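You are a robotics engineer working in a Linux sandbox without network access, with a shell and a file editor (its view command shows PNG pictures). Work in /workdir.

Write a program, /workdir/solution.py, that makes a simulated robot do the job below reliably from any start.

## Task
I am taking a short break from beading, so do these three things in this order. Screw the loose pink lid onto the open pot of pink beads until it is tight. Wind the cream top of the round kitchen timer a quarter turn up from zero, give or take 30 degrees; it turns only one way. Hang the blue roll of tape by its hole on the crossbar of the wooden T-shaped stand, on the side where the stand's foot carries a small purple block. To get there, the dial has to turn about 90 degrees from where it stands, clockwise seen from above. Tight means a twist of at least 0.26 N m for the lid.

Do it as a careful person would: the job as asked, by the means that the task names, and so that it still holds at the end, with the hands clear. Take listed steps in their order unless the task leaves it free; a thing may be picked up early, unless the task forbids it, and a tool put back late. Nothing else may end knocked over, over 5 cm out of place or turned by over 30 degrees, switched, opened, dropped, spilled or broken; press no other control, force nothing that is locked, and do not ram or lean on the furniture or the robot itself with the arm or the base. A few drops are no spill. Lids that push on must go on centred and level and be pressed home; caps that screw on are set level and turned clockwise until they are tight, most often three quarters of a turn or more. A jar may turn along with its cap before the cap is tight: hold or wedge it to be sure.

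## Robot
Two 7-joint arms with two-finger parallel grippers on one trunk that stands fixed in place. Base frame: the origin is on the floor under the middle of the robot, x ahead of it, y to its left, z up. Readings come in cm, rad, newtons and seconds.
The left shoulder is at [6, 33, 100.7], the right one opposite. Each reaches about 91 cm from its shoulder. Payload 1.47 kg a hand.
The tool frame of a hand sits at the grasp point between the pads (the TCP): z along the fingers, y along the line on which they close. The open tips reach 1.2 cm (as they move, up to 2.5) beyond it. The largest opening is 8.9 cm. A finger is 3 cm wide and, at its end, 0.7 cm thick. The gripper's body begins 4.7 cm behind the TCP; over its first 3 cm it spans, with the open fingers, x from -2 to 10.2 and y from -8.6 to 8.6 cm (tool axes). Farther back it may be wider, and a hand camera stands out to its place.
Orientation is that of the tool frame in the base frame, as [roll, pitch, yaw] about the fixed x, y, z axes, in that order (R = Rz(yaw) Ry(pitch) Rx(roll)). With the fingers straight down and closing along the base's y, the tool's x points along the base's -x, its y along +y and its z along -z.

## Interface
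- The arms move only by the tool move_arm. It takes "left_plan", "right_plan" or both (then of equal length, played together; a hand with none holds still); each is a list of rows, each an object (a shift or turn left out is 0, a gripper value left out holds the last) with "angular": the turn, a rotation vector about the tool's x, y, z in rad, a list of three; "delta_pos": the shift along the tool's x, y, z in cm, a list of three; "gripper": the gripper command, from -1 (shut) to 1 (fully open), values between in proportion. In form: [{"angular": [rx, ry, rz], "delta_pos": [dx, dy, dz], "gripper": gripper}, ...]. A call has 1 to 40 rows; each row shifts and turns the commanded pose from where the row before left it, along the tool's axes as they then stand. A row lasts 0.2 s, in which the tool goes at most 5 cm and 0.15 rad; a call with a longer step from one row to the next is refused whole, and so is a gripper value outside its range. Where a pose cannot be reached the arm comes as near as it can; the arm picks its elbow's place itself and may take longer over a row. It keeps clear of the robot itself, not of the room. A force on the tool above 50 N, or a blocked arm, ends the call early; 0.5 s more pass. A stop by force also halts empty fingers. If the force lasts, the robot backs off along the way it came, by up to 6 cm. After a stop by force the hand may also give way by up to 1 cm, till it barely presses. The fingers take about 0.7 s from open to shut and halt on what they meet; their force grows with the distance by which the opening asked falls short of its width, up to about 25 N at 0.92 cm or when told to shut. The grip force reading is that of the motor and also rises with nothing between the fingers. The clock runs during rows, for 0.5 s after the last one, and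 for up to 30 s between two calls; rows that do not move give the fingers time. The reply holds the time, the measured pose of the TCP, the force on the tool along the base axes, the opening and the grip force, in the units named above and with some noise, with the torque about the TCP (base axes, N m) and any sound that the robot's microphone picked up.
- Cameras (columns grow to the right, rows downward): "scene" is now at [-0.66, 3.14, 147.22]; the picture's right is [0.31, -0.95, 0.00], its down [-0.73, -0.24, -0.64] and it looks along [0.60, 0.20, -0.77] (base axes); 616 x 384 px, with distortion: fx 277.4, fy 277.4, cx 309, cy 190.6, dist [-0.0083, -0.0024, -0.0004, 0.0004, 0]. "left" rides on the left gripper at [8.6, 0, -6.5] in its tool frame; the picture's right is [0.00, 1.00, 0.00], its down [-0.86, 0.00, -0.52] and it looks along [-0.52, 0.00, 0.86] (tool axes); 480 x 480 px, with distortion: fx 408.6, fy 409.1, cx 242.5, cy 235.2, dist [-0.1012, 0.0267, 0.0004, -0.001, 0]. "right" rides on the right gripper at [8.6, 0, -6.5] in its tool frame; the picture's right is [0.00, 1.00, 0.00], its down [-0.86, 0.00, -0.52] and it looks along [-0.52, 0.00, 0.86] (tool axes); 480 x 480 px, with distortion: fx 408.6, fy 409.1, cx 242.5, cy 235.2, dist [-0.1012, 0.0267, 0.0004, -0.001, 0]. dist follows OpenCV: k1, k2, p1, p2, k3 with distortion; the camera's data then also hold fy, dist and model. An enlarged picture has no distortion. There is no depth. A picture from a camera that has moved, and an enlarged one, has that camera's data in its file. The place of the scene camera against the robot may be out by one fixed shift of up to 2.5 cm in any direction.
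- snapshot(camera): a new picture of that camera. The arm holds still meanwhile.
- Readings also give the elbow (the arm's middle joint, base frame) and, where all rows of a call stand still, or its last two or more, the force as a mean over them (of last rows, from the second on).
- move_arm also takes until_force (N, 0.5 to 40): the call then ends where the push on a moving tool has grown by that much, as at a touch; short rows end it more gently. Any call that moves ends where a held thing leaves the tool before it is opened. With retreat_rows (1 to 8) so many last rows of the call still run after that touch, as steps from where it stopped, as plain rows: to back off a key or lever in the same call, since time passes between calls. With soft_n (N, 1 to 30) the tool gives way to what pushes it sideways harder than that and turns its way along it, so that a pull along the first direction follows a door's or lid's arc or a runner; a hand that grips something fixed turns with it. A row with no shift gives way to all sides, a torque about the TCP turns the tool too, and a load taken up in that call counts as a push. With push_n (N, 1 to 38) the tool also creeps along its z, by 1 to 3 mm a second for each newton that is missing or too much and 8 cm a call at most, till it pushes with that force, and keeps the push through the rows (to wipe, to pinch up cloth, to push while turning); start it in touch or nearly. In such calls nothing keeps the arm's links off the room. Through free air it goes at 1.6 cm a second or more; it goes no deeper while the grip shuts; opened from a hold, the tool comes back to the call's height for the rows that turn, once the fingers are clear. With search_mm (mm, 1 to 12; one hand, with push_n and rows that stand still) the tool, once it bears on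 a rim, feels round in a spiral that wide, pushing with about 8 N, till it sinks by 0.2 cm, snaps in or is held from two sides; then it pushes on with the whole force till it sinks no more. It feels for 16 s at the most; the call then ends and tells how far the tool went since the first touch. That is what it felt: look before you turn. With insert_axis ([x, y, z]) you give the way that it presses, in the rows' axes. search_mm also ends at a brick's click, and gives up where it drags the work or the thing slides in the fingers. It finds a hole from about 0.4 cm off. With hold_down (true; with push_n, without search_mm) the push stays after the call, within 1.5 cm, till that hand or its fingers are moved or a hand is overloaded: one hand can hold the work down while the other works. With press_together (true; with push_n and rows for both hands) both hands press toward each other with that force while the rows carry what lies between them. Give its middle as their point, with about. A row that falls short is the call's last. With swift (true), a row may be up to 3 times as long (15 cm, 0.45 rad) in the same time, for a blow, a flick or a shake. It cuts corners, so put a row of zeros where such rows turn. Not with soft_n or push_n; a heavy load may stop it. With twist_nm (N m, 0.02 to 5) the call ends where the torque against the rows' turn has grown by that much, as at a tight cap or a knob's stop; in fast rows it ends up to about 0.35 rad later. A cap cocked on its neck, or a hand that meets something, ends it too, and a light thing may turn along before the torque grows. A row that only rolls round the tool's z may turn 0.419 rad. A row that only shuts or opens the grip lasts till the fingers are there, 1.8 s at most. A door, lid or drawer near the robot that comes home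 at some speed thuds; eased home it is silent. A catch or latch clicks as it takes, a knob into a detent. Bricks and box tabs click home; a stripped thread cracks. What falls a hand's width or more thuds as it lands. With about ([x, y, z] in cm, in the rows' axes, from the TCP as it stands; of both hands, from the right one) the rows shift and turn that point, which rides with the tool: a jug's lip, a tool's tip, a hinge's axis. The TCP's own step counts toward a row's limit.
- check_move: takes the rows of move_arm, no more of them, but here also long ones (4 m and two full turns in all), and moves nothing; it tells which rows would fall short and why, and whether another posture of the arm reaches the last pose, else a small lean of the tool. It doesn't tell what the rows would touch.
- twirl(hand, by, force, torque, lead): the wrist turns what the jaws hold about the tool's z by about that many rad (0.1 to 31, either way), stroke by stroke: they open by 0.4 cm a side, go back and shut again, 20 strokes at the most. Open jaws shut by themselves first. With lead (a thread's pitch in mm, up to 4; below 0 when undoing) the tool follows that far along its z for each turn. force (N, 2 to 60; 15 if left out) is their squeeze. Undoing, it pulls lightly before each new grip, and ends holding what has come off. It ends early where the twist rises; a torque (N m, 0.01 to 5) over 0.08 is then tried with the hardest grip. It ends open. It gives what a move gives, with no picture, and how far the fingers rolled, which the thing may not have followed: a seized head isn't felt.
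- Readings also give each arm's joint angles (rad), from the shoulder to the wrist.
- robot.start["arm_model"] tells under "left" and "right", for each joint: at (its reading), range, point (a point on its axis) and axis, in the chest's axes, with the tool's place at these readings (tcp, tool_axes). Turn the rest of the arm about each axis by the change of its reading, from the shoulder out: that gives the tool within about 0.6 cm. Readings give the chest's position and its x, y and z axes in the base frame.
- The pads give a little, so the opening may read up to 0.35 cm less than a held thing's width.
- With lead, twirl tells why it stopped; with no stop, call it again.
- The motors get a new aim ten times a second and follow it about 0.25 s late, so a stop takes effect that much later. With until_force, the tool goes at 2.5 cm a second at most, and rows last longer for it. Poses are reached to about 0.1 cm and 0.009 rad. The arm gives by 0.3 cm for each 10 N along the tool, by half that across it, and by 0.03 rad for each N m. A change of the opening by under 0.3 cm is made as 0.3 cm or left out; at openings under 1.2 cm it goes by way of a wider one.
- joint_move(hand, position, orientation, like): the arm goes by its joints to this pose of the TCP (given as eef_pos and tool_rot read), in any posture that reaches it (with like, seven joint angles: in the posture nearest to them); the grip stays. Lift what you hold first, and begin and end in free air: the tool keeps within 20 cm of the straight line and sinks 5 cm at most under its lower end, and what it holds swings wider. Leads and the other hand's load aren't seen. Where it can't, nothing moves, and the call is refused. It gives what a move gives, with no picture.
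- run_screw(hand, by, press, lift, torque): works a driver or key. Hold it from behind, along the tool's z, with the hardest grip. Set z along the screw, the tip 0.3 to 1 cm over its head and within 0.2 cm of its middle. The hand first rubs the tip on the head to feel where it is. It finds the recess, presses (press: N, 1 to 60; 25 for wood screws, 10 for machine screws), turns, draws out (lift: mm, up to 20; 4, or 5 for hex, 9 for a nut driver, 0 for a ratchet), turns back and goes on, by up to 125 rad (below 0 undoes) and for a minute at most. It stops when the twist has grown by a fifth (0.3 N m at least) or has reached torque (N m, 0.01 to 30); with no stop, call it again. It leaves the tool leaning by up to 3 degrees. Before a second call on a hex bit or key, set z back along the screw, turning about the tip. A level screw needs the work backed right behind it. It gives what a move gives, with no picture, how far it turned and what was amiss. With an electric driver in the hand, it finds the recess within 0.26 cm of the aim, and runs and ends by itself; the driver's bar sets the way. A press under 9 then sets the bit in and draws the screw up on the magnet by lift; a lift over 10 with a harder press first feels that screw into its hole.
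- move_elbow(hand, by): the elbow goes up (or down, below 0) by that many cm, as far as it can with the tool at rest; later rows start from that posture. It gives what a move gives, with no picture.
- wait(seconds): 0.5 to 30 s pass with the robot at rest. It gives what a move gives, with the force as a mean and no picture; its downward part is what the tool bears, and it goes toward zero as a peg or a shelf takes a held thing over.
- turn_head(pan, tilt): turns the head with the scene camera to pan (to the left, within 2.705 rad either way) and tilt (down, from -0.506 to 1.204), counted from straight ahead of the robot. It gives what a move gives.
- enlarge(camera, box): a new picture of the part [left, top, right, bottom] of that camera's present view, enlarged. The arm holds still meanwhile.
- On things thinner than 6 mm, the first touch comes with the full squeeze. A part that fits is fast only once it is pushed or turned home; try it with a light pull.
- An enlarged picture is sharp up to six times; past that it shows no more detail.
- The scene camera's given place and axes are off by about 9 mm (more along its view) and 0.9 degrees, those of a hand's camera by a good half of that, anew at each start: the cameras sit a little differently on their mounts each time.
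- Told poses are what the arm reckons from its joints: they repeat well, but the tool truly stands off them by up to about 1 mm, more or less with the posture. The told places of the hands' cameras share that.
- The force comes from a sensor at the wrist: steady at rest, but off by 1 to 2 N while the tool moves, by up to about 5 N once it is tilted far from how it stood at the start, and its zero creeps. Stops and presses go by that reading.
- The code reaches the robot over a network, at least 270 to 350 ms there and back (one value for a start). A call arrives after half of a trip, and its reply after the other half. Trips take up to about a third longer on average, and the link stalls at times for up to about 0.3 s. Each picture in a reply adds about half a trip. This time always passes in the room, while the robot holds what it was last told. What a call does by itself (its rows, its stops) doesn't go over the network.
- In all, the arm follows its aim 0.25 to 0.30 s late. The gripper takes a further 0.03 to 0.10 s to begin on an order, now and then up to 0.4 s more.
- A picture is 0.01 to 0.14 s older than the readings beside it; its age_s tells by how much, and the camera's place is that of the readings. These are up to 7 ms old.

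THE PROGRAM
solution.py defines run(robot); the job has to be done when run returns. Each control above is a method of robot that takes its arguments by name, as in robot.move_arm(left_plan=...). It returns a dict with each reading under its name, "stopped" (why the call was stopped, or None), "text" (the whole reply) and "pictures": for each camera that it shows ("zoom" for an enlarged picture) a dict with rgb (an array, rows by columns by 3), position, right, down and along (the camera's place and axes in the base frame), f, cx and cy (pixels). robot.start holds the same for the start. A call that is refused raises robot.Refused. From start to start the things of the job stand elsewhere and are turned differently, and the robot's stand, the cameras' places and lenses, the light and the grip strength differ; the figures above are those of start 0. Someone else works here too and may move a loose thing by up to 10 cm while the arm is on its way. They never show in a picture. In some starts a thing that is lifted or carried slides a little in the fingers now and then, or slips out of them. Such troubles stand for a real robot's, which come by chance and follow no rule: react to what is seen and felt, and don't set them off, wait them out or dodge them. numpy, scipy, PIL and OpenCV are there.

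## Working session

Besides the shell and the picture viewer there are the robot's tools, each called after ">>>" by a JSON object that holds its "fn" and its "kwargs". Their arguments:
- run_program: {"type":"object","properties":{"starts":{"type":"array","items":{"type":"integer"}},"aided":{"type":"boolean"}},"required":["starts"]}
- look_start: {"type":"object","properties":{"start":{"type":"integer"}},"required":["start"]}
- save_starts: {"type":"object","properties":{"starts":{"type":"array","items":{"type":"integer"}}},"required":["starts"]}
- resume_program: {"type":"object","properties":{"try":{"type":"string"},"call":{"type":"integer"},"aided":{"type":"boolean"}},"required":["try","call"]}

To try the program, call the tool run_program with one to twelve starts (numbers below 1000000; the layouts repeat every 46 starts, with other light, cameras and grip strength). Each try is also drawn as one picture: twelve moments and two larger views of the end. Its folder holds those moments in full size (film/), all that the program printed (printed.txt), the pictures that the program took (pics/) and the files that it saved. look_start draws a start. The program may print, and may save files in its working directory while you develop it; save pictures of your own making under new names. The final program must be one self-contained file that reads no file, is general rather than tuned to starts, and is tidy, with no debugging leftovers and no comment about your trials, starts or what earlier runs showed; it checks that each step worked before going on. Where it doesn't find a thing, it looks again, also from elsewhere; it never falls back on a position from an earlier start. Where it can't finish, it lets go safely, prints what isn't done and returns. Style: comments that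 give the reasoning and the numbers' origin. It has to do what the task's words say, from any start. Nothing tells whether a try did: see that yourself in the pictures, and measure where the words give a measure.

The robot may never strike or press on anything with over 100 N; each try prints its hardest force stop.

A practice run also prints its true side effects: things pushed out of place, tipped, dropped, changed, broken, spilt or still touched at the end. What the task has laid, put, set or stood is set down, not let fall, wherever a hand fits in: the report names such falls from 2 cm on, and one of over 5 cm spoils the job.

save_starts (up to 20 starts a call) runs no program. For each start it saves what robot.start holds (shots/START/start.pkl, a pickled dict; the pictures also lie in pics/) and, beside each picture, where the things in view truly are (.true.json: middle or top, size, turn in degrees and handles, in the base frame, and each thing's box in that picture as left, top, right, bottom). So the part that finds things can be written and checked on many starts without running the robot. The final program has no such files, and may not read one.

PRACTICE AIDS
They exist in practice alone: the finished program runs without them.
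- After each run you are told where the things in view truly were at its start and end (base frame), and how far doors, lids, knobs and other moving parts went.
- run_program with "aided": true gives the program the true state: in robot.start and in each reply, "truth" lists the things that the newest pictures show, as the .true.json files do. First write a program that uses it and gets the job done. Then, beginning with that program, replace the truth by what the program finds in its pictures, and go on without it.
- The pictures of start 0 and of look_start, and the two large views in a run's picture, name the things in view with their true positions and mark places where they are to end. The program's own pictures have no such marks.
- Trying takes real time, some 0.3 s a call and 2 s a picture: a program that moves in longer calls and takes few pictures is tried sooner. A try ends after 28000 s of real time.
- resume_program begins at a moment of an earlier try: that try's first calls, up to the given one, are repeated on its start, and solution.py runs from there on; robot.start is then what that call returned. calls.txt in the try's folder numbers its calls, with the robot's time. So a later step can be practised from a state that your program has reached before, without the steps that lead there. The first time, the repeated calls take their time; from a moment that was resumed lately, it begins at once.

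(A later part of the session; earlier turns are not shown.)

>>> {"fn": "run_program", "kwargs": {"starts": [356,358,361,364,336,351,335,352,338,325,324,341]}}

```text
start 356: the program ran to its end; ended at 396 s after 235 calls; force stops 0; side effects: none; picture: runs/044_start356/film.png
truly, at the start (base frame, cm): pink bead pot middle [62.7, -3.8, 78.0], turned 150.0 degrees; dial middle [79.0, 15.6, 79.8], turned to 0.0 degrees (shut 0.0, open 355.0); masking tape middle [55.9, 37.0, 76.2], turned 32.0 degrees; stand's bar top [66.6, 13.1, 92.8], turned 7.0 degrees; bracelet stand middle [61.6, 12.5, 85.1], turned 7.0 degrees; loom base middle [64.2, 14.5, 76.8], turned 7.0 degrees; lid middle [58.0, -20.0, 75.6], turned -90.0 degrees
truly, at the end (base frame, cm): pink bead pot middle [63.3, -3.9, 78.0], turned 131.0 degrees; dial middle [79.2, 15.5, 79.8], turned to 89.3 degrees (shut 0.0, open 355.0); masking tape middle [67.4, 13.3, 89.0], turned 69.0 degrees; stand's bar top [66.6, 13.1, 92.8], turned 7.0 degrees
truly, parts that move: dial turns from 0 (shut) to 355 (open) degrees: 0 at the start, 0 to 95.4 on the way, 89.3 at the end; tool drawer slides from 0 (shut) to 280 (open) mm: 0 at the start, 0 to 0 on the way, 0 at the end; band drawer slides from 0 (shut) to 280 (open) mm: 0 at the start, 0 to 0 on the way, 0 at the end; kitchen scale tare button slides from 0 (shut) to 2 (open) mm: -0 at the start, -0 to -0 on the way, -0 at the end
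The lid is tight: it bore 0.42 N m.
All is done.

start 358: the program ran to its end; ended at 448 s after 270 calls; force stops 0; side effects: none; picture: runs/044_start358/film.png
truly, at the start (base frame, cm): pink bead pot middle [54.2, -5.9, 78.0], turned 168.0 degrees; dial middle [87.2, 11.4, 79.8], turned to 0.0 degrees (shut 0.0, open 355.0); masking tape middle [71.5, 31.3, 76.2], turned -40.0 degrees; stand's bar top [71.6, 11.8, 92.8], turned 108.0 degrees; lid middle [63.0, -25.0, 75.6], turned -90.0 degrees; bracelet stand middle [73.2, 7.1, 85.1], turned 108.0 degrees
truly, at the end (base frame, cm): pink bead pot middle [54.8, -5.9, 78.0], turned 157.0 degrees; dial middle [87.3, 11.3, 79.8], turned to 93.2 degrees (shut 0.0, open 355.0); masking tape middle [71.5, 12.4, 89.0], turned 31.0 degrees; stand's bar top [71.6, 11.9, 92.8], turned 109.0 degrees
truly, parts that move: dial turns from 0 (shut) to 355 (open) degrees: 0 at the start, 0 to 101.4 on the way, 93.2 at the end; tool drawer slides from 0 (shut) to 280 (open) mm: 0 at the start, 0 to 0 on the way, 0 at the end; band drawer slides from 0 (shut) to 280 (open) mm: 0 at the start, 0 to 0 on the way, 0 at the end
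The lid is tight: it bore 0.40 N m.
All is done.

start 361: the program ran to its end; ended at 439 s after 241 calls; force stops 0; side effects: none; picture: runs/044_start361/film.png
truly, at the start (base frame, cm): pink bead pot middle [65.0, -38.6, 78.0], turned -60.0 degrees; dial middle [81.8, 15.2, 79.8], turned to 0.0 degrees (shut 0.0, open 355.0); masking tape middle [59.6, 36.4, 76.2], turned 118.0 degrees; stand's bar top [65.8, 14.3, 92.8], turned 96.0 degrees; bracelet stand middle [66.3, 9.3, 85.1], turned 96.0 degrees; loom base middle [64.3, 11.9, 76.8], turned 96.0 degrees
truly, at the end (base frame, cm): pink bead pot middle [65.3, -38.5, 78.0], turned -67.0 degrees; dial middle [81.9, 15.0, 79.8], turned to 86.0 degrees (shut 0.0, open 355.0); masking tape middle [65.7, 14.9, 89.0], turned 43.0 degrees; stand's bar top [65.8, 14.3, 92.8], turned 96.0 degrees
truly, parts that move: dial turns from 0 (shut) to 355 (open) degrees: 0 at the start, 0 to 94.1 on the way, 86 at the end; tool drawer slides from 0 (shut) to 280 (open) mm: 0 at the start, 0 to 0 on the way, 0 at the end; kitchen scale tare button slides from 0 (shut) to 2 (open) mm: -0 at the start, -0 to -0 on the way, -0 at the end; band drawer slides from 0 (shut) to 280 (open) mm: 0 at the start, 0 to 0 on the way, 0 at the end
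The lid is tight: it bore 0.42 N m.
All is done.

start 364: the program ran to its end; ended at 462 s after 288 calls; force stops 0; side effects: none; picture: runs/044_start364/film.png
truly, at the start (base frame, cm): pink bead pot middle [75.3, -25.8, 78.0], turned 108.0 degrees; dial middle [86.3, 18.8, 79.8], turned to 0.0 degrees (shut 0.0, open 355.0); masking tape middle [59.8, 42.5, 76.2], turned 8.0 degrees; stand's bar top [70.4, 17.8, 92.8], turned 55.0 degrees; bracelet stand middle [67.5, 13.7, 85.1], turned 55.0 degrees
truly, at the end (base frame, cm): pink bead pot middle [75.7, -25.9, 78.0], turned 93.0 degrees; dial middle [86.3, 18.6, 79.8], turned to 87.9 degrees (shut 0.0, open 355.0); masking tape middle [70.8, 18.1, 89.0], turned -23.0 degrees; stand's bar top [70.4, 17.7, 92.8], turned 54.0 degrees
truly, parts that move: dial turns from 0 (shut) to 355 (open) degrees: 0 at the start, 0 to 99.3 on the way, 87.9 at the end; tool drawer slides from 0 (shut) to 280 (open) mm: 0 at the start, 0 to 0 on the way, 0 at the end; band drawer slides from 0 (shut) to 280 (open) mm: 0 at the start, 0 to 0 on the way, 0 at the end; kitchen scale tare button slides from 0 (shut) to 2 (open) mm: -0 at the start, -0 to -0 on the way, -0 at the end; band box lid turns from 0 (shut) to 115 (open) degrees: 115 at the start, 115 to 115 on the way, 115 at the end
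The lid is tight: it bore 0.46 N m.
While trying to hang up the tape: it slipped from the fingers.
All is done.

start 336: the program ran to its end; ended at 333 s after 213 calls; force stops 0; side effects: none; picture: runs/044_start336/film.png
truly, at the start (base frame, cm): pink bead pot middle [53.2, -11.6, 78.0], turned -41.0 degrees; dial middle [75.6, 12.9, 79.8], turned to 0.0 degrees (shut 0.0, open 355.0); masking tape middle [45.5, 16.5, 76.2], turned 8.0 degrees; stand's bar top [58.9, 17.6, 92.8], turned 86.0 degrees; bracelet stand middle [58.6, 12.6, 85.1], turned 86.0 degrees; loom base middle [57.1, 15.5, 76.8], turned 86.0 degrees; lid middle [53.0, -25.0, 75.6], turned -90.0 degrees; kitchen timer middle [75.6, 12.9, 76.7], turned 71.0 degrees
truly, at the end (base frame, cm): pink bead pot middle [53.6, -11.4, 78.0], turned -52.0 degrees; dial middle [75.4, 12.7, 79.8], turned to 91.1 degrees (shut 0.0, open 355.0); masking tape middle [59.0, 18.1, 89.0], turned 11.0 degrees; stand's bar top [59.0, 17.6, 92.8], turned 86.0 degrees
truly, parts that move: dial turns from 0 (shut) to 355 (open) degrees: 0 at the start, 0 to 99 on the way, 91.1 at the end; tool drawer slides from 0 (shut) to 280 (open) mm: 0 at the start, 0 to 0 on the way, 0 at the end; band drawer slides from 0 (shut) to 280 (open) mm: 0 at the start, 0 to 0 on the way, 0 at the end
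The lid is tight: it bore 0.40 N m.
All is done.

start 351: the program ran to its end; ended at 389 s after 227 calls; force stops 0; side effects: none; picture: runs/044_start351/film.png
truly, at the start (base frame, cm): pink bead pot middle [51.7, -3.4, 78.0], turned 87.0 degrees; dial middle [50.8, 5.1, 79.8], turned to 0.0 degrees (shut 0.0, open 355.0); masking tape middle [55.9, 33.0, 76.2], turned -71.0 degrees; stand's bar top [59.9, 11.5, 92.8], turned -176.0 degrees; lid middle [58.0, -20.0, 75.6], turned -90.0 degrees; kitchen timer middle [50.8, 5.1, 76.7], turned 113.0 degrees; bracelet stand middle [64.9, 11.9, 85.1], turned -176.0 degrees; loom base middle [62.2, 10.0, 76.8], turned -176.0 degrees; loose blue loom band middle [74.4, -12.2, 75.1]; loose blue loom band middle [74.9, -16.0, 75.1]
truly, at the end (base frame, cm): pink bead pot middle [51.8, -3.3, 78.0], turned 60.0 degrees; dial middle [50.6, 4.8, 79.8], turned to 83.5 degrees (shut 0.0, open 355.0); masking tape middle [59.5, 11.5, 89.0], turned -70.0 degrees; stand's bar top [59.9, 11.5, 92.8], turned -176.0 degrees
truly, parts that move: dial turns from 0 (shut) to 355 (open) degrees: 0 at the start, 0 to 92.1 on the way, 83.5 at the end; tool drawer slides from 0 (shut) to 280 (open) mm: 0 at the start, 0 to 0 on the way, 0 at the end; band drawer slides from 0 (shut) to 280 (open) mm: 0 at the start, 0 to 0 on the way, 0 at the end
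The lid is tight: it bore 0.43 N m.
All is done.

start 335: the program ran to its end; ended at 461 s after 251 calls; force stops 0; side effects: none; picture: runs/044_start335/film.png
truly, at the start (base frame, cm): pink bead pot middle [66.0, -11.5, 78.0], turned -101.0 degrees; dial middle [81.9, -33.8, 79.8], turned to 0.0 degrees (shut 0.0, open 355.0); masking tape middle [56.8, 23.4, 76.2], turned 65.0 degrees; stand's bar top [79.5, 8.8, 92.8], turned 4.0 degrees; lid middle [63.0, -30.0, 75.6], turned -90.0 degrees; bracelet stand middle [74.5, 8.5, 85.1], turned 4.0 degrees
truly, at the end (base frame, cm): pink bead pot middle [66.2, -11.4, 78.0], turned -109.0 degrees; dial middle [81.9, -34.0, 79.8], turned to 87.5 degrees (shut 0.0, open 355.0); masking tape middle [80.0, 8.9, 89.1], turned 67.0 degrees; stand's bar top [79.5, 8.8, 92.8], turned 4.0 degrees
truly, parts that move: dial turns from 0 (shut) to 355 (open) degrees: 0 at the start, 0 to 100.8 on the way, 87.5 at the end; tool drawer slides from 0 (shut) to 280 (open) mm: 0 at the start, 0 to 0 on the way, 0 at the end; band drawer slides from 0 (shut) to 280 (open) mm: 0 at the start, 0 to 0 on the way, 0 at the end
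The lid is tight: it bore 0.40 N m.
While trying to hang up the tape: the fingers shut at 0.0 cm, not on the tape.
All is done.

start 352: the program ran to its end; ended at 412 s after 248 calls; force stops 0; side effects: none; picture: runs/044_start352/film.png
truly, at the start (base frame, cm): pink bead pot middle [69.8, -28.2, 78.0], turned -71.0 degrees; dial middle [73.1, 5.7, 79.8], turned to 0.0 degrees (shut 0.0, open 355.0); masking tape middle [59.6, 22.7, 76.2], turned 122.0 degrees; stand's bar top [83.9, 20.2, 92.8], turned 13.0 degrees
truly, at the end (base frame, cm): pink bead pot middle [70.2, -28.3, 78.0], turned -80.0 degrees; dial middle [72.9, 5.2, 79.8], turned to 85.9 degrees (shut 0.0, open 355.0); masking tape middle [84.3, 20.3, 89.1], turned 76.0 degrees; stand's bar top [83.9, 20.2, 92.8], turned 13.0 degrees
truly, parts that move: dial turns from 0 (shut) to 355 (open) degrees: 0 at the start, 0 to 95.1 on the way, 85.9 at the end; tool drawer slides from 0 (shut) to 280 (open) mm: 0 at the start, 0 to 0 on the way, 0 at the end; band drawer slides from 0 (shut) to 280 (open) mm: 0 at the start, 0 to 0 on the way, 0 at the end; band box lid turns from 0 (shut) to 115 (open) degrees: 115 at the start, 115 to 115 on the way, 115 at the end
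The lid is tight: it bore 0.43 N m.
All is done.

start 338: the program ran to its end; ended at 346 s after 206 calls; force stops 0; side effects: none; picture: runs/044_start338/film.png
truly, at the start (base frame, cm): pink bead pot middle [54.4, -13.3, 78.0], turned -159.0 degrees; dial middle [59.7, 1.9, 79.8], turned to 0.0 degrees (shut 0.0, open 355.0); masking tape middle [67.3, 29.9, 76.2], turned 109.0 degrees; stand's bar top [82.5, 20.0, 92.8], turned -84.0 degrees; kitchen timer middle [59.7, 1.9, 76.7], turned -44.0 degrees; lid middle [63.0, -25.0, 75.6], turned -90.0 degrees
truly, at the end (base frame, cm): pink bead pot middle [54.7, -13.3, 78.0], turned -164.0 degrees; dial middle [59.5, 1.6, 79.8], turned to 89.1 degrees (shut 0.0, open 355.0); masking tape middle [82.4, 20.1, 88.9], turned 180.0 degrees; stand's bar top [82.5, 20.0, 92.8], turned -84.0 degrees
truly, parts that move: dial turns from 0 (shut) to 355 (open) degrees: 0 at the start, 0 to 100.8 on the way, 89.1 at the end; tool drawer slides from 0 (shut) to 280 (open) mm: 0 at the start, 0 to 0 on the way, 0 at the end; band drawer slides from 0 (shut) to 280 (open) mm: 0 at the start, 0 to 0 on the way, 0 at the end; kitchen scale tare button slides from 0 (shut) to 2 (open) mm: -0 at the start, -0 to -0 on the way, -0 at the end
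The lid is tight: it bore 0.38 N m.
While trying to hang up the tape: it slipped from the fingers.
All is done.

start 325: the program ran to its end; ended at 371 s after 218 calls; force stops 0; side effects: none; picture: runs/044_start325/film.png
truly, at the start (base frame, cm): pink bead pot middle [43.9, -10.0, 78.0], turned 113.0 degrees; dial middle [70.1, -11.7, 79.8], turned to 0.0 degrees (shut 0.0, open 355.0); masking tape middle [33.9, 32.2, 76.2], turned -3.0 degrees; stand's bar top [37.2, 1.7, 92.8], turned -128.0 degrees; bracelet stand middle [40.3, 5.7, 85.1], turned -128.0 degrees; loom base middle [39.9, 2.4, 76.8], turned -128.0 degrees; loose blue loom band middle [49.4, -22.1, 75.1]; loose blue loom band middle [51.5, -20.0, 75.1]; loose blue loom band middle [51.8, -21.9, 75.2]; loose blue loom band middle [49.9, -26.0, 75.1]; C-clip middle [56.3, 30.5, 75.1], turned -46.0 degrees; loose blue loom band middle [52.5, -23.8, 75.1]; lid middle [33.0, -30.0, 75.6], turned -90.0 degrees; loose blue loom band middle [53.1, -22.9, 75.1]; loose blue loom band middle [51.7, -26.1, 75.1]; C-clip middle [54.7, 32.9, 75.1], turned -27.0 degrees
truly, at the end (base frame, cm): pink bead pot middle [44.4, -9.7, 78.0], turned 102.0 degrees; dial middle [70.2, -11.8, 79.8], turned to 89.9 degrees (shut 0.0, open 355.0); masking tape middle [37.0, 1.4, 89.0], turned -11.0 degrees; stand's bar top [37.2, 1.7, 92.8], turned -127.0 degrees; kitchen scale tare button middle [51.4, 59.5, 76.9], slid to -0.0 (shut 0.0, open 0.2)
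truly, parts that move: dial turns from 0 (shut) to 355 (open) degrees: 0 at the start, 0 to 98.5 on the way, 89.9 at the end; kitchen scale tare button slides from 0 (shut) to 2 (open) mm: -0 at the start, -0 to -0 on the way, -0 at the end; tool drawer slides from 0 (shut) to 280 (open) mm: 0 at the start, 0 to 0 on the way, 0 at the end; band drawer slides from 0 (shut) to 280 (open) mm: 0 at the start, 0 to 0 on the way, 0 at the end; band box lid turns from 0 (shut) to 115 (open) degrees: 115 at the start, 115 to 115 on the way, 115 at the end
The lid is tight: it bore 0.42 N m.
All is done.

start 324: the program ran to its end; ended at 373 s after 213 calls; force stops 0; side effects: none; picture: runs/044_start324/film.png
truly, at the start (base frame, cm): pink bead pot middle [37.5, -14.1, 78.0], turned -94.0 degrees; dial middle [68.7, -19.5, 79.8], turned to 0.0 degrees (shut 0.0, open 355.0); masking tape middle [37.9, 28.6, 76.2], turned -170.0 degrees; stand's bar top [52.4, 10.3, 92.8], turned 135.0 degrees; bracelet stand middle [56.0, 6.8, 85.1], turned 135.0 degrees; loom base middle [52.8, 7.6, 76.8], turned 135.0 degrees; loose blue loom band middle [51.5, -30.0, 75.1]; loose blue loom band middle [49.4, -32.1, 75.1]; C-clip middle [56.3, 20.5, 75.1], turned -46.0 degrees; loose blue loom band middle [51.8, -31.9, 75.2]; C-clip middle [54.7, 22.9, 75.1], turned -27.0 degrees; loom hook middle [58.8, -14.2, 75.3], turned 48.0 degrees; loose blue loom band middle [53.1, -32.9, 75.1]; lid middle [55.0, 29.5, 77.8], turned -90.0 degrees; loose blue loom band middle [52.5, -33.8, 75.1]; C-clip middle [59.8, 21.2, 75.1], turned -78.0 degrees
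truly, at the end (base frame, cm): pink bead pot middle [37.8, -13.7, 78.0], turned -105.0 degrees; dial middle [68.7, -19.6, 79.8], turned to 91.4 degrees (shut 0.0, open 355.0); masking tape middle [52.1, 10.6, 89.0], turned -151.0 degrees; stand's bar top [52.4, 10.3, 92.8], turned 135.0 degrees
truly, parts that move: dial turns from 0 (shut) to 355 (open) degrees: 0 at the start, 0 to 101.4 on the way, 91.4 at the end; kitchen scale tare button slides from 0 (shut) to 2 (open) mm: -0 at the start, -0 to -0 on the way, -0 at the end; tool drawer slides from 0 (shut) to 280 (open) mm: 0 at the start, 0 to 0 on the way, 0 at the end; band drawer slides from 0 (shut) to 280 (open) mm: 0 at the start, 0 to 0 on the way, 0 at the end; band box lid turns from 0 (shut) to 115 (open) degrees: 115 at the start, 115 to 115 on the way, 115 at the end
The lid is tight: it bore 0.39 N m.
All is done.

start 341: the program ran to its end; ended at 451 s after 243 calls; force stops 0; side effects: none; picture: runs/044_start341/film.png
truly, at the start (base frame, cm): pink bead pot middle [56.5, -38.7, 78.0], turned -18.0 degrees; dial middle [77.7, -26.4, 79.8], turned to 0.0 degrees (shut 0.0, open 355.0); masking tape middle [52.0, 26.2, 76.2], turned 168.0 degrees; stand's bar top [58.4, 2.8, 92.8], turned 88.0 degrees; bracelet stand middle [58.2, -2.2, 85.1], turned 88.0 degrees; loom base middle [56.6, 0.7, 76.8], turned 88.0 degrees; lid middle [58.0, -25.0, 75.6], turned -90.0 degrees
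truly, at the end (base frame, cm): pink bead pot middle [56.8, -38.8, 78.0], turned -24.0 degrees; dial middle [77.6, -26.8, 79.8], turned to 81.3 degrees (shut 0.0, open 355.0); masking tape middle [58.3, 3.4, 89.0], turned -168.0 degrees; stand's bar top [58.4, 2.8, 92.8], turned 88.0 degrees
truly, parts that move: dial turns from 0 (shut) to 355 (open) degrees: 0 at the start, 0 to 95.5 on the way, 81.3 at the end; tool drawer slides from 0 (shut) to 280 (open) mm: 0 at the start, 0 to 0 on the way, 0 at the end; band drawer slides from 0 (shut) to 280 (open) mm: 0 at the start, 0 to 0 on the way, 0 at the end
The lid is tight: it bore 0.47 N m.
While trying to hang up the tape: the tape is not seen where it should be.
All is done.
```

```bash
cd /workdir && md5sum solution.py && wc -l solution.py && ls runs | tail -20
```

```text
d67471d699b7b8e06bea61c91ef6fcea  solution.py
2061 solution.py
038_start45
040_start36
040_start39
040_start42
043_start34
043_start36
043_start39
043_start42
044_start324
044_start325
044_start335
044_start336
044_start338
044_start341
044_start351
044_start352
044_start356
044_start358
044_start361
044_start364
```

```bash
cd /workdir && ls runs/044_start338 runs/044_start351 && cat runs/044_start351/printed.txt && cat runs/044_start338/printed.txt
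```

```text
runs/044_start338:
calls.txt
film
film.png
pics
printed.txt
solution.py

runs/044_start351:
calls.txt
film
film.png
pics
printed.txt
solution.py
The lid is tight: it bore 0.43 N m.
All is done.
The lid is tight: it bore 0.38 N m.
While trying to hang up the tape: it slipped from the fingers.
All is done.
```

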